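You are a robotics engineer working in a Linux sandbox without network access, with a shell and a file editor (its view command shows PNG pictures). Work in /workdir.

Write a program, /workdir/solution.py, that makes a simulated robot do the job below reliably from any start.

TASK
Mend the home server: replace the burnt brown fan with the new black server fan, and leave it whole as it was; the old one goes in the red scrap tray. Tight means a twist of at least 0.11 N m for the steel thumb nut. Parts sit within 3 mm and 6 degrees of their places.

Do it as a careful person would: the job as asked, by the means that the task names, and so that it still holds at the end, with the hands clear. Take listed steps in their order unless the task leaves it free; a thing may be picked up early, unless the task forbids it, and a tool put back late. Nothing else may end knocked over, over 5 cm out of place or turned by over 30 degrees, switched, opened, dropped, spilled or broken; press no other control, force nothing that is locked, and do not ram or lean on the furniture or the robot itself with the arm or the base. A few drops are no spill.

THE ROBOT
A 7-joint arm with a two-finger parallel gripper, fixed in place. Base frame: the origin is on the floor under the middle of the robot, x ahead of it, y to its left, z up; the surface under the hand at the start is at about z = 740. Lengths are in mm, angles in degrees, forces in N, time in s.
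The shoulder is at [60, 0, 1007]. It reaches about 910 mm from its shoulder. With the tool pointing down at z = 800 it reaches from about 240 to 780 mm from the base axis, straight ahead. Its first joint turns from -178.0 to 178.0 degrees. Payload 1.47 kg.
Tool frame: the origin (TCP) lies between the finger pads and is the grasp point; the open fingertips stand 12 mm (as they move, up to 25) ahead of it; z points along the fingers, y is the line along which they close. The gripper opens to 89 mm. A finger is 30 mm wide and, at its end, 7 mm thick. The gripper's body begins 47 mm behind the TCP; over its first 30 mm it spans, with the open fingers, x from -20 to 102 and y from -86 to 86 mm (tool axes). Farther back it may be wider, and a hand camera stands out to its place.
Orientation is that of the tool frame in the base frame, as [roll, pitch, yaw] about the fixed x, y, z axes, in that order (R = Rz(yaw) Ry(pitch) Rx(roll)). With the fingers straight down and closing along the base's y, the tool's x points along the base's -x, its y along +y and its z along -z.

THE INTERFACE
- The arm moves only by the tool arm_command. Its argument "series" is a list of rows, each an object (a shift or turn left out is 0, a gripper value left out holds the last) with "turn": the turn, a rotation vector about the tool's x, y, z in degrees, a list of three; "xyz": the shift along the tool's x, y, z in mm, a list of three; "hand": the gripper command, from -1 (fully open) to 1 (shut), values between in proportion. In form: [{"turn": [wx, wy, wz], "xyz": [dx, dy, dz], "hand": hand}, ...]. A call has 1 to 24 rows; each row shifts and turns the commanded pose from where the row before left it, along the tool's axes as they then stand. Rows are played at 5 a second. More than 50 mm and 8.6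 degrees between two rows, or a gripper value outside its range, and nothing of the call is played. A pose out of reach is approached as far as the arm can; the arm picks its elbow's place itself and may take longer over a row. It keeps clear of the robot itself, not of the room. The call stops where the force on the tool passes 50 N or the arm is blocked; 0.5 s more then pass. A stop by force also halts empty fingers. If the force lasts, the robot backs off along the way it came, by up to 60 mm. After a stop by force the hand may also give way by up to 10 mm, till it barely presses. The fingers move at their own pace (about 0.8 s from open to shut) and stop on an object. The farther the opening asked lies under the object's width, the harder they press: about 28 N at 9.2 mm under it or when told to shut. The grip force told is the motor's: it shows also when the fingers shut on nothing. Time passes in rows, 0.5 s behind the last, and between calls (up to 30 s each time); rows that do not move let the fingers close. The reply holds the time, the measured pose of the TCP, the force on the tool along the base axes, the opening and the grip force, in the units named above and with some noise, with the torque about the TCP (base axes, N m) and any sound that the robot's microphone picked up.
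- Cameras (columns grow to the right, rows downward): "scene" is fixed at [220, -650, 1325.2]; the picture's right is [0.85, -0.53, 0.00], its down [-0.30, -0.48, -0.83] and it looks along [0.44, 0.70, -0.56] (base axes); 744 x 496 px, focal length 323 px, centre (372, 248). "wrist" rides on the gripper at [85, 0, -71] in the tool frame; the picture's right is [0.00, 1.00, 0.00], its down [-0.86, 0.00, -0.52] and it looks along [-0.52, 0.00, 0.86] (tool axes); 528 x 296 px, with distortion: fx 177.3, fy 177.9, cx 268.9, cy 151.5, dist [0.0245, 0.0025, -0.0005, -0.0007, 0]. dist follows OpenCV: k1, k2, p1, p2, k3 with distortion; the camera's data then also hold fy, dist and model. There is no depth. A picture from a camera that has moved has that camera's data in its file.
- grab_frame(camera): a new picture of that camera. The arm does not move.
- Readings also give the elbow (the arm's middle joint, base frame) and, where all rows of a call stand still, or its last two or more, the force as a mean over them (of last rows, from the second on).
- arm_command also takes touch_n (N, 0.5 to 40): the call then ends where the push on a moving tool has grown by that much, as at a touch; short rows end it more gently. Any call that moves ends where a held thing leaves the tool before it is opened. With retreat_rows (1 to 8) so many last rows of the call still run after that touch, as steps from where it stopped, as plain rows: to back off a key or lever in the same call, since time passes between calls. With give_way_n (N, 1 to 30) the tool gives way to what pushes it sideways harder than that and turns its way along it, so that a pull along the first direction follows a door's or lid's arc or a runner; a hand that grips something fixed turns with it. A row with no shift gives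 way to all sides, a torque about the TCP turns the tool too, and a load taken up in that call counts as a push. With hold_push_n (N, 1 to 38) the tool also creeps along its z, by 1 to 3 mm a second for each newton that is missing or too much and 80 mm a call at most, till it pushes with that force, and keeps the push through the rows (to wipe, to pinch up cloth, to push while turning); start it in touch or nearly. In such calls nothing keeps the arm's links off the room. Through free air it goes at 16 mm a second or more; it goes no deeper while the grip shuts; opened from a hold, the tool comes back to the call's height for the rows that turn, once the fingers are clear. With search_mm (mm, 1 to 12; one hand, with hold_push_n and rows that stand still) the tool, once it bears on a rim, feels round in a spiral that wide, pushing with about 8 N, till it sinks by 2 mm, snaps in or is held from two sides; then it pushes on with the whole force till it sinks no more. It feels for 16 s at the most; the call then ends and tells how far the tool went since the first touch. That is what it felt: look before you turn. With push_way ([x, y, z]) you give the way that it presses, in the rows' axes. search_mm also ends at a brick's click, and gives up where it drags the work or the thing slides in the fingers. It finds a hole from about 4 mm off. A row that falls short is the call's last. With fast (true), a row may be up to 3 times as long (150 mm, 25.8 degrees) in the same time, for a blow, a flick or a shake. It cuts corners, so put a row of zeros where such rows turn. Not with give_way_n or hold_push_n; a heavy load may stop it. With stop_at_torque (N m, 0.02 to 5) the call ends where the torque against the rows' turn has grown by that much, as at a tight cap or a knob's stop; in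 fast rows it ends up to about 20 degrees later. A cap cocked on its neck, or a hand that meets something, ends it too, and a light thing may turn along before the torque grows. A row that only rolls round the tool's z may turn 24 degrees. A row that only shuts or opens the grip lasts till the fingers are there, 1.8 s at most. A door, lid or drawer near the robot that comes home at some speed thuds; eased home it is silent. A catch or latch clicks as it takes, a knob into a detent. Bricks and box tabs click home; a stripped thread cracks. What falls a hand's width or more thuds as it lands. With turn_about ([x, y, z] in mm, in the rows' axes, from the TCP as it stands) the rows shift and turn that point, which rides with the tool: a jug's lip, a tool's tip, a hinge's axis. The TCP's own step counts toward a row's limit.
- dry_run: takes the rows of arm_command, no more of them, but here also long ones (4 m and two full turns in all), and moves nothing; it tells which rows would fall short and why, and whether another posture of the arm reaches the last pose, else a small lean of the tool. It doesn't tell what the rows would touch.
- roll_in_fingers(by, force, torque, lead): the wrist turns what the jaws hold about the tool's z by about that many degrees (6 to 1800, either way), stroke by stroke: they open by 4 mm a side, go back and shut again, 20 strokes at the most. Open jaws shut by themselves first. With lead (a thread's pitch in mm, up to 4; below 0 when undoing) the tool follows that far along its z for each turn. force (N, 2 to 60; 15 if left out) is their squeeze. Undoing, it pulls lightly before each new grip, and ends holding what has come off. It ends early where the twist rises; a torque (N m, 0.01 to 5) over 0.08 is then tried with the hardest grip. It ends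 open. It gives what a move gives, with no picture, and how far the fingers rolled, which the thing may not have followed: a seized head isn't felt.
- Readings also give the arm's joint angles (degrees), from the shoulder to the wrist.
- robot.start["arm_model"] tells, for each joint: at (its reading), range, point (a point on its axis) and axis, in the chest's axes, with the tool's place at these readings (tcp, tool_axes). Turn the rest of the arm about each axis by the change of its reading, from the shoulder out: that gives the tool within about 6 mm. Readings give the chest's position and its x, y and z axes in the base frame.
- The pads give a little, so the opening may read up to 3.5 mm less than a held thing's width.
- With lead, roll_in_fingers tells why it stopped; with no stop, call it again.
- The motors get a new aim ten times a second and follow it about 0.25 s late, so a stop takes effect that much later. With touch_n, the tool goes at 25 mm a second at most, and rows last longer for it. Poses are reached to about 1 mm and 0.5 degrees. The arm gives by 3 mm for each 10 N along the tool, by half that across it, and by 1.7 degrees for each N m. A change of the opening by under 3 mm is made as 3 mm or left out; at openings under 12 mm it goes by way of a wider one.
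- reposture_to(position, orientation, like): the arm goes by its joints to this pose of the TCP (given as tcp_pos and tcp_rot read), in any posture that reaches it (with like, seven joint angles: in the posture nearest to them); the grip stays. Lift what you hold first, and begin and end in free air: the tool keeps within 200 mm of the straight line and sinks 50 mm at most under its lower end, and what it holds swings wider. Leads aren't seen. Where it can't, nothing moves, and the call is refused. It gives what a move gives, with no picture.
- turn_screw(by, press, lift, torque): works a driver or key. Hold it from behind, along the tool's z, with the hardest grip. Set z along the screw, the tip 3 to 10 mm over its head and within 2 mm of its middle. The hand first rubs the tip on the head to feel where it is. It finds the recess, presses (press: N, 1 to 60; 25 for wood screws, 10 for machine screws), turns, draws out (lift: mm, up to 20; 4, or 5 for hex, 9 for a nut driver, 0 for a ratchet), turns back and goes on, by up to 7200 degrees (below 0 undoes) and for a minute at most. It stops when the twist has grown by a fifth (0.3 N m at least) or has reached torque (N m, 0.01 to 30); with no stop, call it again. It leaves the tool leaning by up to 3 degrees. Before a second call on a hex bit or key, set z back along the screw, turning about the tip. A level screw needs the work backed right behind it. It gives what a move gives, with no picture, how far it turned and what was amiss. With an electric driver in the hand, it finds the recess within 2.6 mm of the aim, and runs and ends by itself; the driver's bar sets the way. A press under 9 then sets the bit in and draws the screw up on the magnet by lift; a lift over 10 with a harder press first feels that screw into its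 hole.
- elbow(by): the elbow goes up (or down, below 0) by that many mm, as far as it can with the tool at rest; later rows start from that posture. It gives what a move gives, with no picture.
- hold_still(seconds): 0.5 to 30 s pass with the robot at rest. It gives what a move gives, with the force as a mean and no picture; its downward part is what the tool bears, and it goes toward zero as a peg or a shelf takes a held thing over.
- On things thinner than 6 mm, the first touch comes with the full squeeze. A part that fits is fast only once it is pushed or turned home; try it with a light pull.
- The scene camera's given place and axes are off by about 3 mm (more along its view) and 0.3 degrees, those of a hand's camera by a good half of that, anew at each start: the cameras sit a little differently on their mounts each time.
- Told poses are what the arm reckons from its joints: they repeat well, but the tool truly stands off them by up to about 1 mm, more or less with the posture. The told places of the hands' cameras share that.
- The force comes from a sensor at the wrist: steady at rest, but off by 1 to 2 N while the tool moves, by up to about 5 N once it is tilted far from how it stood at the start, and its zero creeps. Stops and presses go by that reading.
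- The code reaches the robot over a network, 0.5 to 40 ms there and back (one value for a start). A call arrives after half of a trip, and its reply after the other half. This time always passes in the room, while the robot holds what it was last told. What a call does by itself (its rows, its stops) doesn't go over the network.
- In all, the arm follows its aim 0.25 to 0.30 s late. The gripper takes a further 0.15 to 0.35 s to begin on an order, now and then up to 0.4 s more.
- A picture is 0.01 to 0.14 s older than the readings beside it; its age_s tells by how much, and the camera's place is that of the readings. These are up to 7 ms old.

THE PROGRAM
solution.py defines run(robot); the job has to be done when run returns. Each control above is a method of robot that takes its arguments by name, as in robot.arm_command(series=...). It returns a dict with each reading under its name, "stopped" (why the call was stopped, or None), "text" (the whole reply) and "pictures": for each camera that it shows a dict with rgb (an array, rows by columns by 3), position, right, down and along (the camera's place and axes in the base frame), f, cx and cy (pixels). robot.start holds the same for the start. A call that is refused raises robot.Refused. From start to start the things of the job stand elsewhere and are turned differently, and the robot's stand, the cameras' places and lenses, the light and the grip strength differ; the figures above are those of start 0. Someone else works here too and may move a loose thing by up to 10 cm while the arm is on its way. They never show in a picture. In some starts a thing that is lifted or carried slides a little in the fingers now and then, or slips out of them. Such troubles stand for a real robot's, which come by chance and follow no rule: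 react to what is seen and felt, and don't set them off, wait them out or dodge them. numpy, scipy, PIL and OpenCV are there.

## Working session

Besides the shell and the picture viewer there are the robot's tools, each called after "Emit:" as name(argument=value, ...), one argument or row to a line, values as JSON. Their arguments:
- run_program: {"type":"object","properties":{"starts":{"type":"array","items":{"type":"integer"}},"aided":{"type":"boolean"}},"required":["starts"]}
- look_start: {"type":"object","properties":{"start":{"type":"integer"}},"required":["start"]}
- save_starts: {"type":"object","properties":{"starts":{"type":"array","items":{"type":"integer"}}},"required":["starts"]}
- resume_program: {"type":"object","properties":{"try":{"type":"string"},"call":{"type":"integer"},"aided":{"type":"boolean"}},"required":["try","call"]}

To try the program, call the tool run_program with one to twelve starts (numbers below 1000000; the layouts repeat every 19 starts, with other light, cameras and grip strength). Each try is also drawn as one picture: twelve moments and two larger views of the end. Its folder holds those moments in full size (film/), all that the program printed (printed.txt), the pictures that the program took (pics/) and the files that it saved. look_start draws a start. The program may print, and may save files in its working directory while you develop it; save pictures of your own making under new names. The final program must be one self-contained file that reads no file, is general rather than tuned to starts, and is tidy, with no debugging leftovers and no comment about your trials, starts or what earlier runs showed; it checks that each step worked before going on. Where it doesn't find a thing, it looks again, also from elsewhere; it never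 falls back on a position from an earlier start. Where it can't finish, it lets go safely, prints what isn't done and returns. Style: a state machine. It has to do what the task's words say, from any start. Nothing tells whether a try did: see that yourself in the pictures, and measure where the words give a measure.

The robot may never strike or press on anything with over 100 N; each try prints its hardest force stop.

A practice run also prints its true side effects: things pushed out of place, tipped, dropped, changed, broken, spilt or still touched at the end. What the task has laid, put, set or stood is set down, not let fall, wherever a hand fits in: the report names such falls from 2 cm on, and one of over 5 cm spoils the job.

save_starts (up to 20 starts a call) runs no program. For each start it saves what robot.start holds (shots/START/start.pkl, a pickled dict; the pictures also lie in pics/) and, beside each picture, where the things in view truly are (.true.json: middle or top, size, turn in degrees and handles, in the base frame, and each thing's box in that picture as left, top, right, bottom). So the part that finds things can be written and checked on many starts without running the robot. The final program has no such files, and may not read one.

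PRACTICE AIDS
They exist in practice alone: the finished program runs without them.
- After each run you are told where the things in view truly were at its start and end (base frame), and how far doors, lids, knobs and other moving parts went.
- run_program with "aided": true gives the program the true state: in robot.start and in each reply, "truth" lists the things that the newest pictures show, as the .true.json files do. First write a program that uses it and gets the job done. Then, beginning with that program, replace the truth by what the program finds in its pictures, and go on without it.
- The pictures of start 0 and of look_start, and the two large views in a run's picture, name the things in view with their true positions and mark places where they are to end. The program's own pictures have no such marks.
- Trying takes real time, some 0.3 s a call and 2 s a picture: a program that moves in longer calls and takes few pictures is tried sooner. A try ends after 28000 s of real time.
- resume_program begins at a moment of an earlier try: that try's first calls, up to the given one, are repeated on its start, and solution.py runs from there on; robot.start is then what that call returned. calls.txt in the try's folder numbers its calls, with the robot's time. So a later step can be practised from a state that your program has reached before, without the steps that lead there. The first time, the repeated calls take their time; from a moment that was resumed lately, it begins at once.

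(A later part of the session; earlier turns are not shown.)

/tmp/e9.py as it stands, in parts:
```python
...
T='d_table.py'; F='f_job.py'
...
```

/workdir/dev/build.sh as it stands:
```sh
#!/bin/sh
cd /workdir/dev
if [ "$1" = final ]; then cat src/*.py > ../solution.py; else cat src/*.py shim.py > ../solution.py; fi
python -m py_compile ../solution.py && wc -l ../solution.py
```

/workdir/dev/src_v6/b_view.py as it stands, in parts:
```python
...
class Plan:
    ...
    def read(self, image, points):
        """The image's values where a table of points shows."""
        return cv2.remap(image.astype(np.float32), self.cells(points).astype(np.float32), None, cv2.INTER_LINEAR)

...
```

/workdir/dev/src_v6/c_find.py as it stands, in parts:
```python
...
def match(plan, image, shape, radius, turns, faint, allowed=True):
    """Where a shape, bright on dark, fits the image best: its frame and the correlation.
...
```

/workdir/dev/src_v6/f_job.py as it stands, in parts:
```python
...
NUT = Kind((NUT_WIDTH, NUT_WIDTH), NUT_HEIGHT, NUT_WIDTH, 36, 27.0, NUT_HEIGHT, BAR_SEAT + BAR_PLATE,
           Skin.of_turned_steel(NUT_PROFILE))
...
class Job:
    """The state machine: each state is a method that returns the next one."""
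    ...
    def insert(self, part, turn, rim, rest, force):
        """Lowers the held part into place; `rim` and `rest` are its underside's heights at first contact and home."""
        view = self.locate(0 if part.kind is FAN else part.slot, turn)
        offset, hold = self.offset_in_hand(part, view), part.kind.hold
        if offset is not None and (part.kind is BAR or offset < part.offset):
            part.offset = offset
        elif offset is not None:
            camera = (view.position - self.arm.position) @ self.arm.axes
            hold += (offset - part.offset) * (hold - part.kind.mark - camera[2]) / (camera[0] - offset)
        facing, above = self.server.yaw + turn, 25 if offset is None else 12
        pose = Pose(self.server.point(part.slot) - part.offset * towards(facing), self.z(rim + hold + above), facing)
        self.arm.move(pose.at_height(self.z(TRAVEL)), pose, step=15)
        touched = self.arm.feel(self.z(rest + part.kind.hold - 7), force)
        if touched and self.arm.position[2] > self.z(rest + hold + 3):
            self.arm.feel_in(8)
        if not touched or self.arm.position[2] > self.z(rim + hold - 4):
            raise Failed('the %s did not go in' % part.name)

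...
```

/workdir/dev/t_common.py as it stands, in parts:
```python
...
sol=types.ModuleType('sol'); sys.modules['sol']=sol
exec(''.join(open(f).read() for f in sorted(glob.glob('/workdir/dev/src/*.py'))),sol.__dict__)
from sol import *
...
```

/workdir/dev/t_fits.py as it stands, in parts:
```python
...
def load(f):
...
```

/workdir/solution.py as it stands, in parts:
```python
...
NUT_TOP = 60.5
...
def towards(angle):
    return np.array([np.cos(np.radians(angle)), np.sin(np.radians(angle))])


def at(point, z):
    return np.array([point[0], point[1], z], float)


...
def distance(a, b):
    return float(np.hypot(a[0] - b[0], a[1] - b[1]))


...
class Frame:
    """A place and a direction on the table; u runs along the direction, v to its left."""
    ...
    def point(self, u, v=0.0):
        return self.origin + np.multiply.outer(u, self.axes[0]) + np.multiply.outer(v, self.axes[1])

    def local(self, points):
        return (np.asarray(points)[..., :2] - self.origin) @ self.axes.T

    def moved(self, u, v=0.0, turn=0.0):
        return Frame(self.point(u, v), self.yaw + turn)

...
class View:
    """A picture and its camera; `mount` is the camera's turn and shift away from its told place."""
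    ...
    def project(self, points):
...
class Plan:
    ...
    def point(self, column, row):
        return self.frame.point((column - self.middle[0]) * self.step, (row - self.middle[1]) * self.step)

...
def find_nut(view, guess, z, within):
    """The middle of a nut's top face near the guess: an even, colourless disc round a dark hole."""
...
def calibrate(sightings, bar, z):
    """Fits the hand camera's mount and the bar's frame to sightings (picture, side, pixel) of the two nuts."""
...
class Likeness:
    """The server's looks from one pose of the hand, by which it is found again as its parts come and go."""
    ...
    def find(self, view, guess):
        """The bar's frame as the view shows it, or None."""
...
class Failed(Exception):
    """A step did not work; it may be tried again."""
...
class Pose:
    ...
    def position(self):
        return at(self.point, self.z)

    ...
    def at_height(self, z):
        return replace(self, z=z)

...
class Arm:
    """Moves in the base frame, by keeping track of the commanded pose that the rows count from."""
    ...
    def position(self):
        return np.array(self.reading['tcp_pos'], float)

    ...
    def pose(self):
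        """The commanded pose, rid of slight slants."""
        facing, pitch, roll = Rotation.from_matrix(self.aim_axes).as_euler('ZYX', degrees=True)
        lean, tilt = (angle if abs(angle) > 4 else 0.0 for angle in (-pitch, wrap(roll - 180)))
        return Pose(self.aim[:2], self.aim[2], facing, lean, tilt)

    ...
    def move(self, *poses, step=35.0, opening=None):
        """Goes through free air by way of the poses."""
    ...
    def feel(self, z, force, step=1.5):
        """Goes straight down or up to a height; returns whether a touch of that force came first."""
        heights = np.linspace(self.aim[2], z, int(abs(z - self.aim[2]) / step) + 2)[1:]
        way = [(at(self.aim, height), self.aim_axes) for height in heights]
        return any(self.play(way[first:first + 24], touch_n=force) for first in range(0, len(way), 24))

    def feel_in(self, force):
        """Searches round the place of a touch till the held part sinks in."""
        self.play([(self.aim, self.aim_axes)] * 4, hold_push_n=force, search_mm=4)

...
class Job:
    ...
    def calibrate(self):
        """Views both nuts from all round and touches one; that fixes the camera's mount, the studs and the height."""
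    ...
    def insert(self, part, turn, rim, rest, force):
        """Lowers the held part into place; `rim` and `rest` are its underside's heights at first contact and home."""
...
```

```bash
cd /workdir && for r in 035_start140 028_start139 019_start112; do grep -A16 "^== fit_nut" runs/$r/log.txt | grep -E "touch_n|search|like|==|server" | cut -c1-330; done
```

```text
== fit_nut left nut call 300 t 505.6
    {'table_z': '740.30', 'server': 'F(469.0,392.0,-30.94)', 'tray': 'F(264.2,581.9,-36.12)', 'air': '0.00'}
  > like = (F(468.9,391.9,-31.04),0.64)
  > like = (F(468.8,391.9,-31.18),0.58)
  > like = (F(468.6,391.7,-31.12),0.64)
304 arm_ 18 {'touch_n': 4} t 512.3 [391.9, 439.4, 826.5] [-179.7, -0.1, 148.6] F [0.1, -0.5, 0.2] T 0.0 w 19.8 28.2 J [19, -11, 48, -88] e [0.2, 1.2, 13.2] stopped in row 12: the force on the tool changed by as much as was asked; the commanded pose now lies on the row's line, as far along as the tool got
305 arm_ 4 {'hold_push_n': 8, 'search_mm': 4} t 520.7 [391.2, 437.8, 819.1] [178.9, 0.0, 149.4] F [-0.3, -1.5, 0.9] T 0.01 w 18.2 27.6 J [20, -12, 45, -88] e [-0.5, -0.4, -7.4] the tool went since the first touch: [-0.4, -1.1, -0.6] / stopped in row 4: it sank and bears again, or is held from two sides; the commanded pose is now
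== tighten_nut left nut call 307 t 523.2
    {'table_z': '740.30', 'server': 'F(468.6,391.7,-31.12)', 'tray': 'F(264.2,581.9,-36.12)', 'air': '0.00'}
== fit_nut right nut call 375 t 641.3
    {'table_z': '740.30', 'server': 'F(469.0,392.1,-30.79)', 'tray': 'F(264.2,581.9,-36.12)', 'air': '0.00'}
  > like = (F(468.9,392.0,-30.81),0.97)
379 arm_ 19 {'touch_n': 4} t 647.5 [545.9, 346.8, 826.8] [180.0, 0.1, 149.5] F [0.0, -0.7, 0.2] T 0.01 w 18.2 28.3 J [17, -12, 53, -106] e [0.3, 0.5, 13.5] stopped in row 13: the force on the tool changed by as much as was asked; the commanded pose now lies on the row's line, as far along as the tool got
380 arm_ 4 {'hold_push_n': 8, 'search_mm': 4} t 658.7 [545.4, 345.3, 819.0] [179.3, 0.2, 149.7] F [0.4, 0.2, 0.6] T 0.02 w 18.2 28.1 J [17, -12, 50, -106] e [-0.2, -1.0, -7.8] the tool went since the first touch: [-0.7, -0.9, -0.8] / stopped in row 4: it sank and bears again, or is held from two sides; the commanded pose is now 
== tighten_nut right nut call 382 t 661.4
    {'table_z': '740.30', 'server': 'F(468.9,392.0,-30.81)', 'tray': 'F(264.2,581.9,-36.12)', 'air': '0.00'}
385 PIC black server fan [423, 418, 765] y-31.0 t0 ; black server fan [468, 391, 765] y-32.0 t0 ; black server fan [513, 364, 765] y-31.0 t0 ; blue fan bar [468, 391, 793] y-31.0 t0 ; steel thumb nut [391, 437, 794] y-73.0 t0 ; steel thumb nut [545, 345, 799] y37.0 t0
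== fit_nut left nut call 276 t 437.9
    {'table_z': '739.60', 'server': 'F(362.9,588.2,-44.09)', 'tray': 'F(192.4,745.5,-33.63)', 'air': '0.00'}
  > like = (F(363.1,588.7,-44.15),0.64)
  > like = (F(362.8,588.6,-44.41),0.59)
  > like = (F(362.6,588.5,-44.30),0.64)
281 arm_ 18 {'touch_n': 4} t 445.9 [298.6, 651.1, 826.1] [179.9, -0.1, 135.6] F [0.7, -0.7, -0.3] T 0.01 w 20.0 27.5 J [-1, 1, 68, -66] e [0.5, -0.3, 13.5] stopped in row 12: the force on the tool changed by as much as was asked; the commanded pose now lies on the row's line, as far along as the tool got
282 arm_ 4 {'hold_push_n': 8, 'search_mm': 4} t 463.4 [296.8, 647.3, 816.8] [179.8, 0.0, 137.4] F [3.3, 7.2, 5.0] T 0.01 w 18.3 28.2 J [1, -1, 65, -67] e [-1.3, -4.1, -9.3] the tool went since the first touch: [-1.5, -3.8, -2.3]
== tighten_nut left nut call 285 t 467.2
== fit_nut right nut call 359 t 596.9
    {'table_z': '739.60', 'server': 'F(362.2,586.6,-43.27)', 'tray': 'F(192.4,745.5,-33.63)', 'air': '0.00'}
  > like = (F(362.4,586.0,-43.28),0.97)
363 arm_ 18 {'touch_n': 4} t 603.1 [428.2, 524.6, 825.8] [-179.9, 0.2, 137.0] F [0.3, -0.4, -0.8] T 0.02 w 19.1 27.7 J [12, -10, 58, -76] e [0.2, 0.2, 13.2] stopped in row 12: the force on the tool changed by as much as was asked; the commanded pose now lies on the row's line, as far along as the tool got
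364 arm_ 4 {'hold_push_n': 8, 'search_mm': 4} t 610.5 [427.5, 524.5, 818.2] [-179.9, 0.2, 137.0] F [0.1, -0.4, 0.0] T 0.02 w 18.3 28.4 J [13, -10, 57, -76] e [-0.5, 0.1, -7.6] the tool went since the first touch: [-0.1, 0.0, -0.5] / stopped in row 4: it sank and bears again, or is held from two sides; the commanded pose is now t
== tighten_nut right nut call 366 t 613.2
    {'table_z': '739.60', 'server': 'F(362.4,586.0,-43.28)', 'tray': 'F(192.4,745.5,-33.63)', 'air': '0.00'}
369 PIC black server fan [325, 621, 765] y-43.0 t0 ; black server fan [363, 586, 765] y-43.0 t0 ; black server fan [400, 550, 765] y-43.0 t0 ; steel thumb nut [428, 524, 799] y-20.0 t0
== fit_nut left nut call 416 t 718.0
    {'table_z': '740.20', 'server': 'F(367.7,353.1,-45.99)', 'tray': 'F(177.2,522.5,-32.38)', 'air': '0.00'}
  > like = (F(367.2,352.2,-46.35),0.64)
  > like = (F(367.8,352.5,-46.30),0.58)
  > like = (F(367.5,352.3,-46.26),0.64)
420 arm_ 18 {'touch_n': 4} t 725.9 [305.0, 417.8, 820.0] [179.9, -0.1, 133.9] F [-0.4, 1.0, -0.6] T 0.02 w 19.6 28.2 J [9, -3, 40, -72] e [-0.1, 0.3, 6.8] stopped in row 15: the force on the tool changed by as much as was asked; the commanded pose now lies on the row's line, as far along as the tool got
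== tighten_nut left nut call 422 t 728.3
    {'table_z': '740.20', 'server': 'F(367.5,352.3,-46.26)', 'tray': 'F(177.2,522.5,-32.38)', 'air': '0.00'}
== fit_nut right nut call 487 t 840.2
    {'table_z': '740.20', 'server': 'F(367.8,352.4,-46.11)', 'tray': 'F(177.2,522.5,-32.38)', 'air': '0.00'}
  > like = (F(367.4,352.8,-46.01),0.97)
491 arm_ 18 {'touch_n': 4} t 847.0 [429.3, 289.1, 826.5] [-179.9, 0.0, 134.1] F [0.0, -0.2, -1.2] T 0.0 w 20.0 27.7 J [8, -3, 41, -94] e [0.3, 0.1, 13.3] stopped in row 12: the force on the tool changed by as much as was asked; the commanded pose now lies on the row's line, as far along as the tool got
492 arm_ 4 {'hold_push_n': 8, 'search_mm': 4} t 864.4 [427.5, 286.2, 816.3] [179.1, -1.1, 134.8] F [-0.5, -0.1, -0.1] T -0.01 w 18.4 28.3 J [10, -1, 38, -96] e [-1.5, -2.8, -10.2] the tool went since the first touch: [-1.9, -2.5, -2.9] / stopped in row 4: it sank and bears again, or is held from two sides; the commanded pose is 
== tighten_nut right nut call 494 t 867.1
    {'table_z': '740.20', 'server': 'F(367.4,352.8,-46.01)', 'tray': 'F(177.2,522.5,-32.38)', 'air': '0.00'}
497 PIC open home server [381, 365, 770] y-47.0 t0 ; black server fan [331, 389, 765] y-47.0 t0 ; black server fan [367, 351, 765] y-47.0 t0 ; black server fan [402, 313, 765] y-47.0 t0 ; blue fan bar [367, 351, 793] y-47.0 t0 ; steel thumb nut [305, 416, 794] y-100.0 t0 ; steel thumb nut [428, 285, 799] y-112.0 t0
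```

```bash
cd /workdir && cat > dev/x_dab.py <<'E'


def run(robot):
    arm = Arm(robot); arm.holding = True
    p0 = arm.pose; f = Frame((640.6, 251.0), -61.2)
    for du in (-2.4, -1.6, -0.8, 0, 0.8, 1.6, 2.4):
        out = []
        for dv in (-2.4, -1.6, -0.8, 0, 0.8, 1.6, 2.4):
            arm.move(arm.pose.at_height(832), Pose(f.point(du, dv), 832, p0.facing), step=6)
            q = f.local(arm.position); hs = []
            for _ in range(2):
                arm.feel(813, 4); hs.append(round(arm.position[2] - 767, 1))
                if hs[-1] < 56: break
            out.append('(%.1f %.1f) %s' % (*q, '/'.join(map(str, hs))))
        print('  '.join(out))
    arm.move(arm.pose.at_height(840), step=6)
    print([(t['centre'], t['tilt']) for t in robot.grab_frame(camera='wrist')['truth'] if 'nut' in t['name']], arm.position)
E
cat dev/src/*.py dev/x_dab.py > solution.py
```

```text
(no output)
```

Emit:
resume_program(
  try="039_start1041",
  call=363,
  aided=true,
)

```text
start 1041: the program ran to its end; ended at 800 s after 147 calls; force stops 0; side effects: fw nut1 is still touched; picture: runs/043_start1041/film.png
truly, at the start (base frame, mm): open home server middle [616.0, 340.0, 770.0], turned -61.0 degrees; black server fan middle [573.0, 376.0, 765.0], turned -61.0 degrees; black server fan middle [798.0, 228.0, 760.0], turned 36.0 degrees; black server fan middle [623.0, 285.0, 765.0], turned -61.0 degrees; blue fan bar middle [598.0, 330.0, 793.0], turned -61.0 degrees; steel thumb nut middle [555.0, 409.0, 794.0], turned -61.0 degrees; steel thumb nut middle [641.0, 251.0, 794.0], turned -61.0 degrees; burnt brown fan middle [598.0, 330.0, 765.0], turned -61.0 degrees; red scrap tray top [416.0, 548.0, 744.0], turned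 -45.0 degrees; red scrap tray middle [416.0, 548.0, 754.0], turned -45.0 degrees
truly, at the end (base frame, mm): open home server middle [614.0, 339.0, 770.0], turned -62.0 degrees; black server fan middle [571.0, 375.0, 765.0], turned -62.0 degrees; black server fan middle [596.0, 330.0, 765.0], turned -62.0 degrees; black server fan middle [620.0, 284.0, 765.0], turned -62.0 degrees; blue fan bar middle [594.0, 330.0, 793.0], turned -62.0 degrees; steel thumb nut middle [554.0, 409.0, 794.0], turned -103.0 degrees; steel thumb nut middle [644.0, 250.0, 820.0], turned -5.0 degrees; burnt brown fan middle [417.0, 548.0, 764.0], turned -45.0 degrees; red scrap tray top [416.0, 548.0, 744.0], turned -45.0 degrees; server leaflet middle [759.0, 525.0, 883.0], turned -45.0 degrees; red scrap tray middle [416.0, 548.0, 754.0], turned -45.0 degrees
(-2.4 -2.3) 61.5/61.5  (-2.8 -2.0) 61.7/61.7  (-2.5 -0.6) 61.4/61.4  (-2.4 -0.0) 61.3/61.3  (-2.9 0.9) 61.4/61.4  (-2.7 1.0) 61.6/61.6  (-2.4 2.7) 61.4/61.4
(-1.7 -2.0) 61.3/61.3  (-1.5 -2.1) 61.3/61.3  (-2.1 -1.0) 61.1/61.1  (-1.4 -0.0) 60.4/60.6  (-1.9 0.6) 61.4/61.4  (-2.1 1.2) 61.1/61.1  (-1.6 2.6) 61.2/61.2
(-1.0 -2.4) 61.2/61.2  (-1.5 -1.8) 61.2/61.2  (-0.4 -0.8) 53.1  (-1.2 -0.1) 61.2/61.2  (-1.1 0.4) 61.3/61.3  (-1.1 1.2) 61.0/61.0  (-1.5 2.5) 61.5/61.5
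(-0.4 -2.8) 53.1  (0.2 -1.9) 61.2/61.2  (-0.3 -1.0) 61.3/61.3  (-0.1 -0.5) 61.1/61.1  (-0.8 0.6) 61.0/61.0  (-0.1 1.2) 61.1/61.1  (-0.3 2.1) 61.1/61.1
(0.8 -1.7) 61.1/61.1  (0.2 -1.7) 61.1/61.1  (0.9 -0.3) 61.0/61.0  (0.5 -0.5) 60.9/60.9  (0.7 0.2) 61.1/61.1  (0.1 1.6) 61.2/61.2  (1.2 2.1) 60.9/60.9
(1.5 -2.0) 60.8/60.8  (1.7 -2.1) 60.8/60.8  (1.0 -0.8) 60.8/60.8  (0.9 -0.5) 60.8/60.8  (1.2 0.3) 60.9/60.9  (1.2 1.1) 60.7/60.7  (1.5 2.0) 60.7/60.7
(2.1 -2.4) 60.9/60.9  (1.7 -1.4) 60.7/60.7  (2.4 -1.1) 60.7/60.7  (2.0 -0.2) 60.7/60.7  (1.9 0.5) 60.5/60.5  (2.2 1.2) 60.5/60.5  (2.2 2.6) 60.6/60.6
[([554.0, 409.0, 794.0], 0), ([644.0, 250.0, 820.0], 2)] [644.1 250.2 840.5]
```

```bash
cd /workdir && cp dev/final_v2.py solution.py && cat dev/t_common.py | head -30; cat > dev/t_1041.py <<'E'
import sys,json,glob,os; sys.path.insert(0,'/workdir/dev')
from final_v2 import *
d='/workdir/runs/039_start1041/pics/'
def pic(n):
    p=json.load(open(d+'%03d_wrist.json'%n)); p['rgb']=cv2.imread(d+'%03d_wrist.png'%n)[:,:,::-1].copy(); return p
srv=Frame((598,330),-61.4)
for tz in (739.5,740,740.5):
    S=[]
    for n in (9,12,14,16,19,21,23):
        v=View(pic(n))
        for side in (-1,1):
            p=find_nut(v,srv.point(side*90),740+NUT_TOP,12)
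            if p is not None: S.append((v.picture,side,v.project(at(p,740+NUT_TOP))))
    m,s,mis=calibrate(S,srv,tz+NUT_TOP)
    print(tz,len(S),m.round(2),s.origin.round(1),round(s.yaw,2),round(mis,2),'stud',s.point(90).round(1),s.point(-90).round(1))
    L=Likeness(View(pic(21),m),s,tz+30)
    f=L.find(View(pic(408),m),s); print('  like',f.point(90).round(1))
    for n,z in ((399,13),(401,13),(405,13),(408,106)):
        v=View(pic(n),m); P=v.picture
        A=np.array([P['right'],P['down'],P['along']]); T=np.array([[0,1,0],[-.856,0,-.517],[-.517,0,.856]])
        R=A.T@T; tcp=np.array(P['position'])-R@(85,0,-71)
        print('  ',n,find_nut(v,tcp[:2],tz+z,10).round(1),tcp.round(1))
E
python dev/t_1041.py
```

```text
import glob,pickle,json,sys,os,numpy as np,cv2
import types
sol=types.ModuleType('sol'); sys.modules['sol']=sol
exec(''.join(open(f).read() for f in sorted(glob.glob('/workdir/dev/src/*.py'))),sol.__dict__)
from sol import *
def rm(r): return Rotation.from_euler('xyz',r,degrees=True).as_matrix()
def L(path,mount=np.zeros(6)):
    d=pickle.load(open('/workdir/runs/'+path+'.pkl','rb')); V=View(d['pic'],mount); V.hide_fingers(np.array(d['tcp_pos']),rm(d['tcp_rot']),d['w']); V.d=d; return V
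def truth(V,name): return [t for t in V.d['truth'] if name in t['name'] and 'centre' in t]
def show(ims,n,f='/tmp/v/a.png',sc=1):
    ims=[np.clip(i if i.ndim==3 else np.dstack([i]*3),0,255).astype(np.uint8) for i in ims]
    h=max(i.shape[0] for i in ims);w=max(i.shape[1] for i in ims)
    S=np.zeros((h*((len(ims)+n-1)//n),w*n,3),np.uint8)
    for k,i in enumerate(ims): S[k//n*h:k//n*h+i.shape[0],k%n*w:k%n*w+i.shape[1]]=i
    cv2.imwrite(f,cv2.resize(S[:,:,::-1],None,fx=sc,fy=sc,interpolation=cv2.INTER_AREA if sc<1 else cv2.INTER_CUBIC))
STS=(2,4,5,6,8,13,15,17)
np.set_printoptions(precision=2,suppress=True,linewidth=200)
739.5 12 [-0.12 -0.1   0.32  2.77 -0.56 -3.1 ] [597.9 330.1] -61.5 0.16 stud [640.8 251.1] [554.9 409.2]
  like [641.2 250.7]
   399 [718.  181.6] [717.6 178.6 860.4]
   401 [717.8 181.8] [716.9 180.5 812.2]
   405 [718.1 181.6] [717.6 180.9 768.7]
   408 [641.1 250.7] [640.5 249.9 861.7]
740 12 [-0.12 -0.1   0.32  2.77 -0.32 -3.52] [597.9 330.1] -61.5 0.16 stud [640.8 251.1] [554.9 409.2]
  like [641.2 250.7]
   399 [718.  181.6] [717.6 178.6 860.4]
   401 [717.8 181.8] [716.9 180.5 812.2]
   405 [718.1 181.7] [717.6 180.9 768.7]
   408 [641.1 250.7] [640.5 249.9 861.7]
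740.5 12 [-0.11 -0.1   0.32  2.77 -0.08 -3.94] [597.9 330.1] -61.5 0.16 stud [640.9 251.1] [555.  409.2]
  like [641.2 250.7]
   399 [718.  181.6] [717.6 178.6 860.4]
   401 [717.8 181.8] [716.9 180.5 812.2]
   405 [718.1 181.7] [717.6 180.9 768.7]
   408 [641.1 250.7] [640.5 249.9 861.7]
```

```bash
cd /workdir && cat > dev/t_drift.py <<'E'
import glob,re,sys,numpy as np
lo,hi=int(sys.argv[1]),int(sys.argv[2])
for kind,tn in (('fit_nut',4),('fit_bar',5),('fit_fan',5)):
  R=[]
  for f in sorted(glob.glob('runs/*/log.txt')):
    if not lo<=int(f[5:8])<=hi: continue
    L=open(f).read().split('\n')
    E=lambda x: np.array(eval(re.search(r' e (\[.*?\])',x).group(1)))[:2]
    for i,l in enumerate(L):
        if not l.startswith('== '+kind): continue
        j=i+1
        while j<len(L) and not L[j].startswith('=='): j+=1
        t=[k for k in range(i,j) if "'touch_n': %d"%tn in L[k]]
        if not t: continue
        prev=[E(x) for x in L[max(t[0]-45,0):t[0]] if re.match(r'\d+ arm_ ([2-9]|\d\d)  t',x)][-7:]
        if len(prev)<6: continue
        est=np.zeros(2)
        for e in prev[:-1]: est+=(e-est)/3
        R.append((*prev[-1],*est,any('search_mm' in x for x in L[i:j])))
  R=np.array(R,float); n=lambda a:np.linalg.norm(a,axis=1)
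  print(kind,len(R),'searches',R[:,4].sum(),'hover err rms/max',np.sqrt((n(R[:,:2])**2).mean()).round(2),n(R[:,:2]).max().round(2),'filtered',np.sqrt((n(R[:,:2]-R[:,2:4])**2).mean()).round(2),n(R[:,:2]-R[:,2:4]).max().round(2),'mean err when search',n(R[R[:,4]>0,:2]).mean().round(2),'else',n(R[R[:,4]==0,:2]).mean().round(2))
E
python dev/t_drift.py 14 37
```

```text
fit_nut 130 searches 31.0 hover err rms/max 0.67 1.42 filtered 0.59 1.55 mean err when search 0.59 else 0.58
fit_bar 65 searches 6.0 hover err rms/max 0.54 1.13 filtered 0.44 0.89 mean err when search 0.61 else 0.47
fit_fan 67 searches 9.0 hover err rms/max 0.53 1.0 filtered 0.47 1.01 mean err when search 0.59 else 0.47
```

```bash
cd /workdir && cat > dev/x_dab.py <<'E'


def run(robot):
    arm = Arm(robot); arm.holding = True
    p0 = arm.pose; stud = np.array((639.7, 251.0)); rng = np.random.default_rng(1)
    def sink():
        arm.feel(813, 4)
        h = [round(arm.position[2] - 767, 1)]
        if 56 < h[0] < 60.4:
            arm.feel(813, 4); h.append(round(arm.position[2] - 767, 1))
        return h
    for mode in ('dab', 'spiral'):
      for k in range(10):
        err = (1.5, 2.4)[k % 2] * towards(k * 36 * 3 + 10)
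        pose = Pose(stud + err, 838, p0.facing)
        arm.move(arm.pose.at_height(838), step=6); arm.move(pose)
        t0 = arm.reading['time_s']; hs = [sink()]
        if mode == 'dab':
            places = pose.point + np.mgrid[-3:3.1:0.25, -3:3.1:0.25].reshape(2, -1).T
            while arm.position[2] > 823 and len(hs) < 30:
                places = places[np.linalg.norm(places - arm.position[:2], axis=1) > 1.25]
                places = places[np.linalg.norm(places - arm.aim[:2], axis=1) > 0.3]
                if not len(places): break
                z = arm.position[2] + 3
                arm.move(arm.pose.at_height(z), Pose(min(places, key=lambda p: distance(p, pose.point)), z, pose.facing))
                hs.append(sink())
        elif arm.position[2] > 823:
            arm.feel_in(8)
        tr = [(t['centre'], t['tilt']) for t in robot.grab_frame(camera='wrist')['truth'] if 'nut' in t['name'] and t['centre'][0] > 600]
        print(mode, err.round(1), len(hs), [h for h in hs if len(h) > 1], 'end', (arm.position[:2] - stud).round(1), round(arm.position[2] - 767, 1), tr, round(arm.reading['time_s'] - t0))
        if tr and tr[0][1] > 10: return
        if arm.position[2] < 823: stud = arm.position[:2]
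E
cat dev/src/*.py dev/x_dab.py > solution.py
```

```text
(no output)
```

Emit:
resume_program(
  try="039_start1041",
  call=363,
  aided=true,
)

```text
start 1041: the program ran to its end; ended at 937 s after 225 calls; force stops 0; side effects: fw nut1 is still touched; picture: runs/044_start1041/film.png
truly, at the start (base frame, mm): open home server middle [616.0, 340.0, 770.0], turned -61.0 degrees; black server fan middle [573.0, 376.0, 765.0], turned -61.0 degrees; black server fan middle [798.0, 228.0, 760.0], turned 36.0 degrees; black server fan middle [623.0, 285.0, 765.0], turned -61.0 degrees; blue fan bar middle [598.0, 330.0, 793.0], turned -61.0 degrees; steel thumb nut middle [555.0, 409.0, 794.0], turned -61.0 degrees; steel thumb nut middle [641.0, 251.0, 794.0], turned -61.0 degrees; burnt brown fan middle [598.0, 330.0, 765.0], turned -61.0 degrees; red scrap tray top [416.0, 548.0, 744.0], turned -45.0 degrees; red scrap tray middle [416.0, 548.0, 754.0], turned -45.0 degrees
truly, at the end (base frame, mm): open home server middle [604.0, 335.0, 770.0], turned -66.0 degrees; black server fan middle [564.0, 374.0, 765.0], turned -66.0 degrees; black server fan middle [585.0, 327.0, 765.0], turned -66.0 degrees; black server fan middle [606.0, 279.0, 765.0], turned -66.0 degrees; blue fan bar middle [584.0, 328.0, 793.0], turned -66.0 degrees; steel thumb nut middle [549.0, 409.0, 794.0], turned -107.0 degrees; steel thumb nut middle [621.0, 245.0, 799.0], turned 6.0 degrees; burnt brown fan middle [417.0, 548.0, 764.0], turned -45.0 degrees; red scrap tray top [416.0, 548.0, 744.0], turned -45.0 degrees; server leaflet middle [759.0, 525.0, 883.0], turned -45.0 degrees; red scrap tray middle [416.0, 548.0, 754.0], turned -45.0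 degrees
dab [1.5 0.3] 1 [] end [1.1 0. ] 53.5 [([641.0, 251.0, 799.0], 0)] 3
dab [-1.1  2.1] 4 [[np.float64(60.3), np.float64(53.4)]] end [-1.   0.3] 53.4 [([640.0, 251.0, 799.0], 0)] 13
dab [-1.  -1.1] 1 [] end [-1.7 -0.5] 53.5 [([638.0, 251.0, 799.0], 0)] 3
dab [ 2.2 -1.1] 12 [] end [-0.5 -0.7] 53.3 [([638.0, 250.0, 799.0], 0)] 34
dab [0.2 1.5] 14 [] end [-1.2  0. ] 52.9 [([637.0, 250.0, 799.0], 0)] 39
dab [-2.4 -0.4] 1 [] end [-1.8  0.2] 52.9 [([635.0, 249.0, 799.0], 0)] 3
dab [ 0.7 -1.3] 15 [] end [-2.  -1.2] 53.0 [([633.0, 248.0, 799.0], 0)] 41
dab [1.7 1.7] 21 [[np.float64(60.1), np.float64(59.9)], [np.float64(57.7), np.float64(57.6)], [np.float64(59.8), np.float64(52.6)]] end [-0.8 -0.6] 52.6 [([632.0, 248.0, 799.0], 0)] 62
dab [-1.3  0.7] 1 [] end [-0.9  0.2] 52.5 [([632.0, 248.0, 799.0], 0)] 3
dab [-0.3 -2.4] 5 [] end [-1.5 -0.4] 52.5 [([630.0, 247.0, 799.0], 0)] 14
spiral [1.5 0.3] 1 [] end [-1.  0.] 52.5 [([629.0, 247.0, 799.0], 0)] 9
spiral [-1.1  2.1] 1 [] end [-0.9 -0.7] 52.4 [([628.0, 247.0, 799.0], 0)] 8
spiral [-1.  -1.1] 1 [] end [-1.1 -0.6] 52.6 [([627.0, 246.0, 799.0], 0)] 3
spiral [ 2.2 -1.1] 1 [] end [-1.1  0.3] 52.2 [([626.0, 246.0, 799.0], 0)] 9
spiral [0.2 1.5] 1 [] end [-1.  -0.4] 52.3 [([625.0, 246.0, 799.0], 0)] 8
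spiral [-2.4 -0.4] 1 [] end [-0.5 -0.5] 52.3 [([625.0, 246.0, 799.0], 0)] 6
spiral [ 0.7 -1.3] 1 [[np.float64(60.1), np.float64(60.1)]] end [-1.6 -0.1] 52.1 [([623.0, 245.0, 799.0], 0)] 10
spiral [1.7 1.7] 1 [[np.float64(60.1), np.float64(60.1)]] end [-0.7  0.1] 52.1 [([623.0, 245.0, 799.0], 0)] 10
spiral [-1.3  0.7] 1 [] end [-0.9 -0.1] 52.0 [([622.0, 245.0, 799.0], 0)] 3
spiral [-0.3 -2.4] 1 [[np.float64(60.2), np.float64(60.2)]] end [0. 0.] 51.8 [([621.0, 245.0, 799.0], 0)] 9
```

```bash
cd /workdir && python - <<'E'
p='dev/src/f_job.py'; s=open(p).read()
old='''        touched = self.arm.feel(self.z(rest + part.kind.hold - 7), force)
        if touched and self.arm.position[2] > self.z(rest + hold + 3):
            self.arm.feel_in(8)
'''
new='''        for _ in range(2):
            touched = self.arm.feel(self.z(rest + part.kind.hold - 7), force)
            if self.arm.position[2] < self.z(rest + hold + 3):
                break
        else:
            self.arm.feel_in(8)
        if distance(self.arm.position, pose.point) > 5:
            part.tries_left = 0
            raise Failed('the %s slid off beside its place' % part.name)
'''
assert old in s
open(p,'w').write(s.replace(old,new))
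E
cat > dev/x_aim.py <<'E'

def _experiment(r, rng):
    _ins, _loc, done = Job.insert, Job.locate, set()
    def ins(j, part, *a):
        def loc(j, *b):
            v = _loc(j, *b)
            e = (rng.uniform(3.5, 5.0) if part.kind is NUT else rng.uniform(1.5, 3)) * towards(rng.choice((0, 180)) + rng.uniform(-35, 35))
            j.server = j.server.moved(*e); print('aim error', part.name, e.round(1))
            return v
        if part not in done:
            done.add(part); Job.locate = loc
        try:
            return _ins(j, part, *a)
        finally:
            Job.locate = _loc
    Job.insert = ins
E
sh dev/build.sh && cat dev/x_aim.py >> solution.py && python -m py_compile solution.py
```

```text
2178 ../solution.py
```

Emit:
run_program(
  starts=[200,201,202,203,204,205],
  aided=true,
)

```text
start 200: the program ran to its end; ended at 794 s after 480 calls; force stops 0; side effects: none; picture: runs/045_start200/film.png
truly, at the start (base frame, mm): open home server middle [451.0, 376.0, 770.0], turned -50.0 degrees; black server fan middle [401.0, 403.0, 765.0], turned -50.0 degrees; black server fan middle [716.0, 298.0, 760.0], turned 108.0 degrees; black server fan middle [469.0, 323.0, 765.0], turned -50.0 degrees; blue fan bar middle [435.0, 363.0, 793.0], turned -50.0 degrees; steel thumb nut middle [377.0, 432.0, 794.0], turned -50.0 degrees; steel thumb nut middle [493.0, 294.0, 794.0], turned -50.0 degrees; burnt brown fan middle [435.0, 363.0, 765.0], turned -50.0 degrees; red scrap tray top [187.0, 570.0, 744.0], turned -35.0 degrees; red scrap tray middle [187.0, 570.0, 754.0], turned -35.0 degrees; server leaflet middle [555.0, 591.0, 883.0], turned -35.0 degrees
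truly, at the end (base frame, mm): open home server middle [450.0, 376.0, 770.0], turned -50.0 degrees; black server fan middle [401.0, 402.0, 765.0], turned -50.0 degrees; black server fan middle [435.0, 363.0, 765.0], turned -50.0 degrees; black server fan middle [468.0, 323.0, 765.0], turned -49.0 degrees; blue fan bar middle [434.0, 363.0, 793.0], turned -50.0 degrees; steel thumb nut middle [376.0, 431.0, 794.0], turned -98.0 degrees; steel thumb nut middle [493.0, 294.0, 794.0], turned -41.0 degrees; burnt brown fan middle [185.0, 570.0, 764.0], turned -35.0 degrees; red scrap tray top [187.0, 570.0, 744.0], turned -35.0 degrees; server leaflet middle [555.0, 591.0, 883.0], turned -35.0 degrees
[225] shift: the fingers met something beside the new fan
[252] fit_fan: the new fan slipped
[284] aim error bar [-2.4  1.4]
[307] aim error left nut [ 4.7 -0.8]
[389] aim error right nut [-3.5  2.1]
[393] fit_nut: the right nut slid off beside its place
[480] Done: the new fan is in, the bar is clamped, and the burnt fan is in the tray.
calls 480 t 794.2

start 201: the program ran to its end; ended at 723 s after 435 calls; force stops 0; side effects: none; picture: runs/045_start201/film.png
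truly, at the start (base frame, mm): open home server middle [388.0, 459.0, 770.0], turned -50.0 degrees; black server fan middle [339.0, 486.0, 765.0], turned -50.0 degrees; black server fan middle [696.0, 314.0, 760.0], turned -70.0 degrees; black server fan middle [405.0, 406.0, 765.0], turned -50.0 degrees; blue fan bar middle [372.0, 446.0, 793.0], turned -50.0 degrees; steel thumb nut middle [314.0, 515.0, 794.0], turned -50.0 degrees; steel thumb nut middle [429.0, 377.0, 794.0], turned -50.0 degrees; burnt brown fan middle [372.0, 446.0, 765.0], turned -50.0 degrees; red scrap tray top [174.0, 603.0, 744.0], turned -32.0 degrees; server leaflet middle [556.0, 639.0, 883.0], turned -31.0 degrees
truly, at the end (base frame, mm): open home server middle [387.0, 458.0, 770.0], turned -50.0 degrees; black server fan middle [338.0, 485.0, 765.0], turned -50.0 degrees; black server fan middle [371.0, 445.0, 765.0], turned -50.0 degrees; black server fan middle [404.0, 405.0, 765.0], turned -50.0 degrees; blue fan bar middle [371.0, 446.0, 793.0], turned -51.0 degrees; steel thumb nut middle [314.0, 514.0, 794.0], turned -125.0 degrees; steel thumb nut middle [429.0, 376.0, 794.0], turned -62.0 degrees; burnt brown fan middle [172.0, 604.0, 764.0], turned -32.0 degrees; red scrap tray top [174.0, 603.0, 744.0], turned -32.0 degrees; server leaflet middle [556.0, 639.0, 883.0], turned -31.0 degrees; red scrap tray middle [174.0, 603.0, 754.0], turned -32.0 degrees
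[243] aim error new fan [-1.8 -0.8]
[261] aim error bar [-1.6  0.5]
[282] aim error left nut [-3.5  0.6]
[365] aim error right nut [3.1 1.8]
[435] Done: the new fan is in, the bar is clamped, and the burnt fan is in the tray.
calls 435 t 722.8

start 202: the program ran to its end; ended at 788 s after 466 calls; force stops 0; side effects: none; picture: runs/045_start202/film.png
truly, at the start (base frame, mm): open home server middle [431.0, 410.0, 770.0], turned -23.0 degrees; black server fan middle [375.0, 411.0, 765.0], turned -23.0 degrees; black server fan middle [652.0, 356.0, 760.0], turned -36.0 degrees; black server fan middle [472.0, 371.0, 765.0], turned -23.0 degrees; blue fan bar middle [423.0, 391.0, 793.0], turned -23.0 degrees; steel thumb nut middle [340.0, 426.0, 794.0], turned -23.0 degrees; steel thumb nut middle [507.0, 357.0, 794.0], turned -23.0 degrees; burnt brown fan middle [423.0, 391.0, 765.0], turned -23.0 degrees; red scrap tray top [264.0, 584.0, 744.0], turned -38.0 degrees; red scrap tray middle [264.0, 584.0, 754.0], turned -38.0 degrees
truly, at the end (base frame, mm): open home server middle [431.0, 410.0, 770.0], turned -23.0 degrees; black server fan middle [375.0, 411.0, 765.0], turned -23.0 degrees; black server fan middle [423.0, 391.0, 765.0], turned -23.0 degrees; black server fan middle [471.0, 370.0, 765.0], turned -23.0 degrees; blue fan bar middle [423.0, 391.0, 793.0], turned -23.0 degrees; steel thumb nut middle [340.0, 426.0, 794.0], turned -81.0 degrees; steel thumb nut middle [506.0, 356.0, 794.0], turned -7.0 degrees; burnt brown fan middle [263.0, 584.0, 764.0], turned -39.0 degrees; red scrap tray top [264.0, 584.0, 744.0], turned -38.0 degrees; server leaflet middle [635.0, 572.0, 883.0], turned -39.0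 degrees; red scrap tray middle [264.0, 584.0, 754.0], turned -38.0 degrees
[229] aim error new fan [-2.8 -0.2]
[250] aim error bar [-2.5 -0.1]
[274] aim error left nut [-4.3  0.4]
[278] fit_nut: the left nut slid off beside its place
[375] aim error right nut [ 4.9 -0.4]
[379] fit_nut: the right nut slid off beside its place
[466] Done: the new fan is in, the bar is clamped, and the burnt fan is in the tray.
calls 466 t 787.6

start 203: the program ran to its end; ended at 776 s after 462 calls; force stops 0; side effects: none; picture: runs/045_start203/film.png
truly, at the start (base frame, mm): open home server middle [574.0, 154.0, 770.0], turned -41.0 degrees; black server fan middle [521.0, 172.0, 765.0], turned -41.0 degrees; black server fan middle [682.0, -8.0, 760.0], turned 85.0 degrees; black server fan middle [600.0, 104.0, 765.0], turned -41.0 degrees; blue fan bar middle [560.0, 138.0, 793.0], turned -41.0 degrees; steel thumb nut middle [493.0, 197.0, 794.0], turned -41.0 degrees; steel thumb nut middle [628.0, 79.0, 794.0], turned -41.0 degrees; burnt brown fan middle [560.0, 138.0, 765.0], turned -41.0 degrees; red scrap tray top [403.0, 417.0, 744.0], turned -52.0 degrees; red scrap tray middle [403.0, 417.0, 754.0], turned -52.0 degrees; server leaflet middle [757.0, 311.0, 883.0], turned -49.0 degrees
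truly, at the end (base frame, mm): open home server middle [573.0, 154.0, 770.0], turned -41.0 degrees; black server fan middle [521.0, 172.0, 765.0], turned -41.0 degrees; black server fan middle [560.0, 138.0, 765.0], turned -41.0 degrees; black server fan middle [599.0, 104.0, 765.0], turned -41.0 degrees; blue fan bar middle [560.0, 138.0, 793.0], turned -41.0 degrees; steel thumb nut middle [492.0, 197.0, 794.0], turned -70.0 degrees; steel thumb nut middle [628.0, 79.0, 794.0], turned -31.0 degrees; burnt brown fan middle [403.0, 418.0, 764.0], turned -52.0 degrees; red scrap tray top [403.0, 417.0, 744.0], turned -52.0 degrees; server leaflet middle [757.0, 311.0, 883.0], turned -49.0 degrees
[227] aim error new fan [-2.4 -1.5]
[249] aim error bar [-2.2  1.3]
[272] aim error left nut [ 4.7 -0.8]
[276] fit_nut: the left nut slid off beside its place
[374] aim error right nut [ 3.8 -0.4]
[378] fit_nut: the right nut slid off beside its place
[462] Done: the new fan is in, the bar is clamped, and the burnt fan is in the tray.
calls 462 t 775.8

start 204: the program ran to its end; ended at 763 s after 460 calls; force stops 0; side effects: none; picture: runs/045_start204/film.png
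truly, at the start (base frame, mm): open home server middle [454.0, 355.0, 770.0], turned -55.0 degrees; black server fan middle [408.0, 386.0, 765.0], turned -55.0 degrees; black server fan middle [596.0, 160.0, 760.0], turned 87.0 degrees; black server fan middle [468.0, 301.0, 765.0], turned -55.0 degrees; blue fan bar middle [438.0, 343.0, 793.0], turned -55.0 degrees; steel thumb nut middle [386.0, 417.0, 794.0], turned -55.0 degrees; steel thumb nut middle [490.0, 270.0, 794.0], turned -55.0 degrees; burnt brown fan middle [438.0, 343.0, 765.0], turned -55.0 degrees; red scrap tray top [242.0, 576.0, 744.0], turned -41.0 degrees; red scrap tray middle [242.0, 576.0, 754.0], turned -41.0 degrees
truly, at the end (base frame, mm): open home server middle [454.0, 355.0, 770.0], turned -55.0 degrees; black server fan middle [407.0, 385.0, 765.0], turned -55.0 degrees; black server fan middle [438.0, 343.0, 765.0], turned -55.0 degrees; black server fan middle [467.0, 300.0, 765.0], turned -55.0 degrees; blue fan bar middle [437.0, 343.0, 793.0], turned -55.0 degrees; steel thumb nut middle [386.0, 417.0, 794.0], turned -149.0 degrees; steel thumb nut middle [489.0, 270.0, 794.0], turned -64.0 degrees; burnt brown fan middle [242.0, 576.0, 764.0], turned -41.0 degrees; red scrap tray top [242.0, 576.0, 744.0], turned -41.0 degrees; server leaflet middle [511.0, 624.0, 883.0], turned -43.0 degrees
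[227] aim error new fan [2.1 0.5]
[247] aim error bar [ 1.5 -0.6]
[269] aim error left nut [ 4.  -1.5]
[273] fit_nut: the left nut slid off beside its place
[372] aim error right nut [-4.6  0.5]
[376] fit_nut: the right nut slid off beside its place
[460] Done: the new fan is in, the bar is clamped, and the burnt fan is in the tray.
calls 460 t 762.5

start 205: the program ran to its end; ended at 819 s after 478 calls; force stops 0; side effects: none; picture: runs/045_start205/film.png
truly, at the start (base frame, mm): open home server middle [616.0, 340.0, 770.0], turned -61.0 degrees; black server fan middle [573.0, 376.0, 765.0], turned -61.0 degrees; black server fan middle [798.0, 228.0, 760.0], turned 36.0 degrees; black server fan middle [623.0, 285.0, 765.0], turned -61.0 degrees; blue fan bar middle [598.0, 330.0, 793.0], turned -61.0 degrees; steel thumb nut middle [555.0, 409.0, 794.0], turned -61.0 degrees; steel thumb nut middle [641.0, 251.0, 794.0], turned -61.0 degrees; burnt brown fan middle [598.0, 330.0, 765.0], turned -61.0 degrees; red scrap tray top [416.0, 548.0, 744.0], turned -45.0 degrees
truly, at the end (base frame, mm): open home server middle [615.0, 340.0, 770.0], turned -62.0 degrees; black server fan middle [572.0, 376.0, 765.0], turned -62.0 degrees; black server fan middle [597.0, 330.0, 765.0], turned -62.0 degrees; black server fan middle [622.0, 284.0, 765.0], turned -62.0 degrees; blue fan bar middle [597.0, 331.0, 793.0], turned -62.0 degrees; steel thumb nut middle [554.0, 409.0, 794.0], turned 84.0 degrees; steel thumb nut middle [640.0, 251.0, 794.0], turned -47.0 degrees; burnt brown fan middle [416.0, 548.0, 764.0], turned -45.0 degrees; red scrap tray top [416.0, 548.0, 744.0], turned -45.0 degrees; server leaflet middle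 [759.0, 525.0, 883.0], turned -45.0 degrees; red scrap tray middle [416.0, 548.0, 754.0], turned -45.0 degrees
[253] aim error new fan [ 1.7 -0. ]
[272] aim error bar [-1.9 -0.4]
[289] fetch: the fingers did not close on the left nut
[306] aim error left nut [ 4.  -2.2]
[310] fit_nut: the left nut slid off beside its place
[406] aim error right nut [ 3.6 -0.2]
[478] Done: the new fan is in, the bar is clamped, and the burnt fan is in the tray.
calls 478 t 818.9
```

```bash
cd /workdir && grep -B24 -A26 "PRINT fetch: the fingers" runs/045_start205/log.txt | cut -c1-230; grep -B8 -A3 "PRINT shift: the fingers" runs/045_start200/log.txt | cut -c1-260
```

```text
277 arm_ 1  t 454.9 [597.2, 332.9, 817.1] [179.8, -0.3, 118.8] F [-0.1, 0.2, 0.2] T -0.01 w 27.9 0.3 J [25, -20, 57, -76] e [-0.1, 0.1, -0.1] 
278 arm_ 4  t 456.2 [597.8, 333.4, 863.2] [179.9, 0.0, 118.8] F [0.0, 0.5, 0.2] T 0.01 w 27.9 0.1 J [26, -19, 63, -76] e [0.5, 0.6, 1.1] 
279 arm_ 1  t 458.0 [597.7, 333.2, 862.7] [180.0, 0.0, 118.8] F [-0.2, 0.3, 0.3] T 0.01 w 0.0 22.4 J [26, -19, 63, -76] e [1.0, 0.5, 0.6] 
280 arm_ 2  t 458.9 [596.9, 332.9, 843.2] [180.0, 0.0, 118.8] F [-0.1, 0.2, 0.1] T 0.01 w 0.0 22.3 J [26, -19, 60, -76] e [0.2, 0.2, 0.1] 
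281 arm_ 17 {'touch_n': 3} t 462.1 [597.3, 333.4, 828.2] [180.0, 0.0, 118.8] F [-0.3, 0.2, 0.8] T 0.0 w 0.0 22.7 J [25, -20, 59, -76] e [0.6, 0.7, 9.1] stopped in row 13: the force on the tool changed by as much as was asked; the 
282 arm_ 2  t 463.0 [596.7, 333.3, 862.8] [179.9, 0.0, 118.8] F [-0.3, 0.2, 0.1] T 0.0 w 0.0 22.6 J [26, -19, 63, -76] e [0.0, 0.6, 0.7] 
  > touch_top = 803.70
== fetch left nut call 282 t 463.0
    {'table_z': '742.10', 'server': 'F(596.6,332.7,-61.30)', 'tray': 'F(416.5,548.7,-44.84)', 'air': '0.00'}
  > grasp_for = P(483.9,469.2,769.1,f147.9,l0,t0)
283 arm_ 7  t 465.0 [484.2, 470.0, 861.8] [-180.0, 0.0, 147.9] F [0.0, 0.1, 0.1] T 0.0 w 44.5 0.0 J [33, -24, 64, -87] e [0.3, 0.7, -0.3] 
284 PIC blue fan bar [598, 331, 793] y-61.0 t0
  > find_nut = [483.26, 470.01]
  > spot = F(483.3,470.0,139.63)
  > grasp_for = P(483.3,470.0,769.1,f148.0,l0,t0)
285 arm_ 3  t 466.2 [483.1, 471.0, 814.2] [-180.0, 0.0, 147.9] F [0.0, 0.3, 0.2] T 0.01 w 44.5 0.0 J [31, -26, 59, -85] e [-0.2, 1.0, 0.1] 
286 PIC 
  > find_nut = [483.86, 470.13]
  > spot = F(483.9,470.1,139.63)
  > grasp_for = P(483.9,470.1,769.1,f148.0,l0,t0)
  > lower_round P(483.9,470.1,769.1,f148.0,l0,t0) 36
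287 arm_ 2  t 467.8 [484.1, 470.5, 790.7] [-180.0, 0.0, 147.9] F [-0.1, 0.0, 0.0] T 0.0 w 36.4 0.1 J [30, -27, 56, -85] e [0.3, 0.3, -0.4] 
288 arm_ 6 {'touch_n': 6} t 469.5 [484.1, 470.5, 768.0] [-179.9, 0.0, 147.9] F [-0.2, 0.2, 0.1] T 0.0 w 36.4 0.1 J [30, -28, 54, -84] e [0.3, 0.3, -1.1] 
289 arm_ 1  t 470.9 [484.1, 470.5, 769.2] [-179.9, 0.0, 147.9] F [0.0, 0.3, 0.0] T 0.0 w 0.0 20.3 J [30, -28, 54, -84] e [0.3, 0.3, 0.1] 
PRINT fetch: the fingers did not close on the left nut
== recover left nut call 289 t 470.9
    {'table_z': '742.10', 'server': 'F(596.6,332.7,-61.30)', 'tray': 'F(416.5,548.7,-44.84)', 'air': '0.00'}
290 arm_ 6  t 472.6 [484.4, 470.3, 862.1] [179.9, 0.0, 147.9] F [0.1, 0.2, 0.2] T 0.0 w 0.0 20.3 J [33, -24, 64, -87] e [0.6, 0.1, -0.0] 
== fetch left nut call 290 t 472.6
    {'table_z': '742.10', 'server': 'F(596.6,332.7,-61.30)', 'tray': 'F(416.5,548.7,-44.84)', 'air': '0.00'}
  > grasp_for = P(483.9,470.1,769.1,f148.0,l0,t0)
291 arm_ 3  t 473.8 [483.5, 470.6, 814.2] [-179.9, 0.0, 147.9] F [0.0, 0.2, 0.1] T -0.01 w 43.9 0.1 J [31, -26, 59, -86] e [-0.3, 0.4, 0.1] 
292 PIC steel thumb nut [415, 439, 746] y-171.0 t0
  > find_nut = None
  > spot = None
  > find_nut = [414.69, 439.77]
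  > spot = F(414.7,439.8,139.63)
  > grasp_for = P(414.7,439.8,769.1,f121.1,l0,t0)
293 arm_ 4  t 475.2 [484.4, 470.6, 862.7] [179.9, 0.0, 147.9] F [0.0, 0.1, 0.2] T 0.0 w 43.9 0.0 J [33, -24, 64, -87] e [0.6, 0.4, 0.6] 
294 arm_ 5  t 476.8 [415.0, 439.9, 861.2] [179.8, 0.0, 121.0] F [0.1, 0.3, 0.1] T -0.01 w 43.9 0.1 J [31, -17, 55, -58] e [0.3, 0.1, -0.9] 
295 PIC 
  > find_nut = [414.5, 440.13]
  > spot = F(414.5,440.1,139.63)
  > grasp_for = P(414.5,440.1,769.1,f121.2,l0,t0)
296 arm_ 3  t 478.0 [413.9, 440.5, 813.7] [179.8, -0.1, 121.1] F [0.0, 0.3, 0.2] T 0.0 w 43.9 0.0 J [30, -20, 49, -57] e [-0.6, 0.4, -0.4] 
297 PIC 
  > find_nut = [414.72, 440.09]
  > spot = F(414.7,440.1,139.63)
  > grasp_for = P(414.7,440.1,769.1,f121.1,l0,t0)
  > lower_round P(414.7,440.1,769.1,f121.1,l0,t0) 36
298 arm_ 2  t 479.6 [415.3, 440.2, 790.6] [179.8, -0.1, 121.1] F [0.1, 0.1, 0.0] T 0.0 w 36.0 0.1 J [28, -22, 46, -56] e [0.6, 0.1, -0.5] 
  > find_fan = F(715.1,298.4,109.08)
  > spot = F(715.1,298.4,109.08)
  > grasp_for = None
== shift new fan call 223 t 352.7
    {'table_z': '740.30', 'server': 'F(434.8,363.2,-49.63)', 'tray': 'F(186.6,570.8,-34.88)', 'air': '0.00'}
  > lower_round P(719.8,300.0,771.1,f379.1,l22,t0) 56.0
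224 arm_ 16  t 358.5 [720.2, 300.1, 820.6] [-179.8, -21.9, 19.1] F [0.0, -0.2, -0.2] T 0.01 w 56.1 0.0 J [-1, -3, 30, 8] e [0.4, 0.1, -0.5] 
225 arm_ 13 {'touch_n': 6} t 361.1 [720.4, 300.8, 793.2] [179.9, -22.3, 19.1] F [-0.2, -0.3, 0.1] T 0.01 w 56.1 0.4 J [-2, -3, 26, 8] e [0.6, 0.8, 22.1] stopped in row 11: the force on the tool changed by as much as was asked; the commanded pose now lies on th
PRINT shift: the fingers met something beside the new fan
== recover new fan call 225 t 361.1
    {'table_z': '740.30', 'server': 'F(434.8,363.2,-49.63)', 'tray': 'F(186.6,570.8,-34.88)', 'air': '0.00'}
226 arm_ 5  t 362.6 [719.7, 300.8, 860.0] [-180.0, -21.8, 19.1] F [0.0, -0.2, -0.3] T 0.01 w 56.1 0.1 J [-1, -3, 34, 8] e [-0.1, 0.8, -0.3] 
```

```bash
cd /workdir && python dev/names.py && sh dev/build.sh final && cp solution.py dev/final_v3.py && diff dev/final_v2.py solution.py; grep -cE "truth|open\(|pickle|imwrite|_experiment" solution.py
```

```text
unused: []
self attrs missing: set()
long lines: 0
2041 ../solution.py
1954,1955c1954,1958
<         touched = self.arm.feel(self.z(rest + part.kind.hold - 7), force)
<         if touched and self.arm.position[2] > self.z(rest + hold + 3):
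---
>         for _ in range(2):
>             touched = self.arm.feel(self.z(rest + part.kind.hold - 7), force)
>             if self.arm.position[2] < self.z(rest + hold + 3):
>                 break
>         else:
1956a1960,1962
>         if distance(self.arm.position, pose.point) > 5:
>             part.tries_left = 0
>             raise Failed('the %s slid off beside its place' % part.name)
0
```

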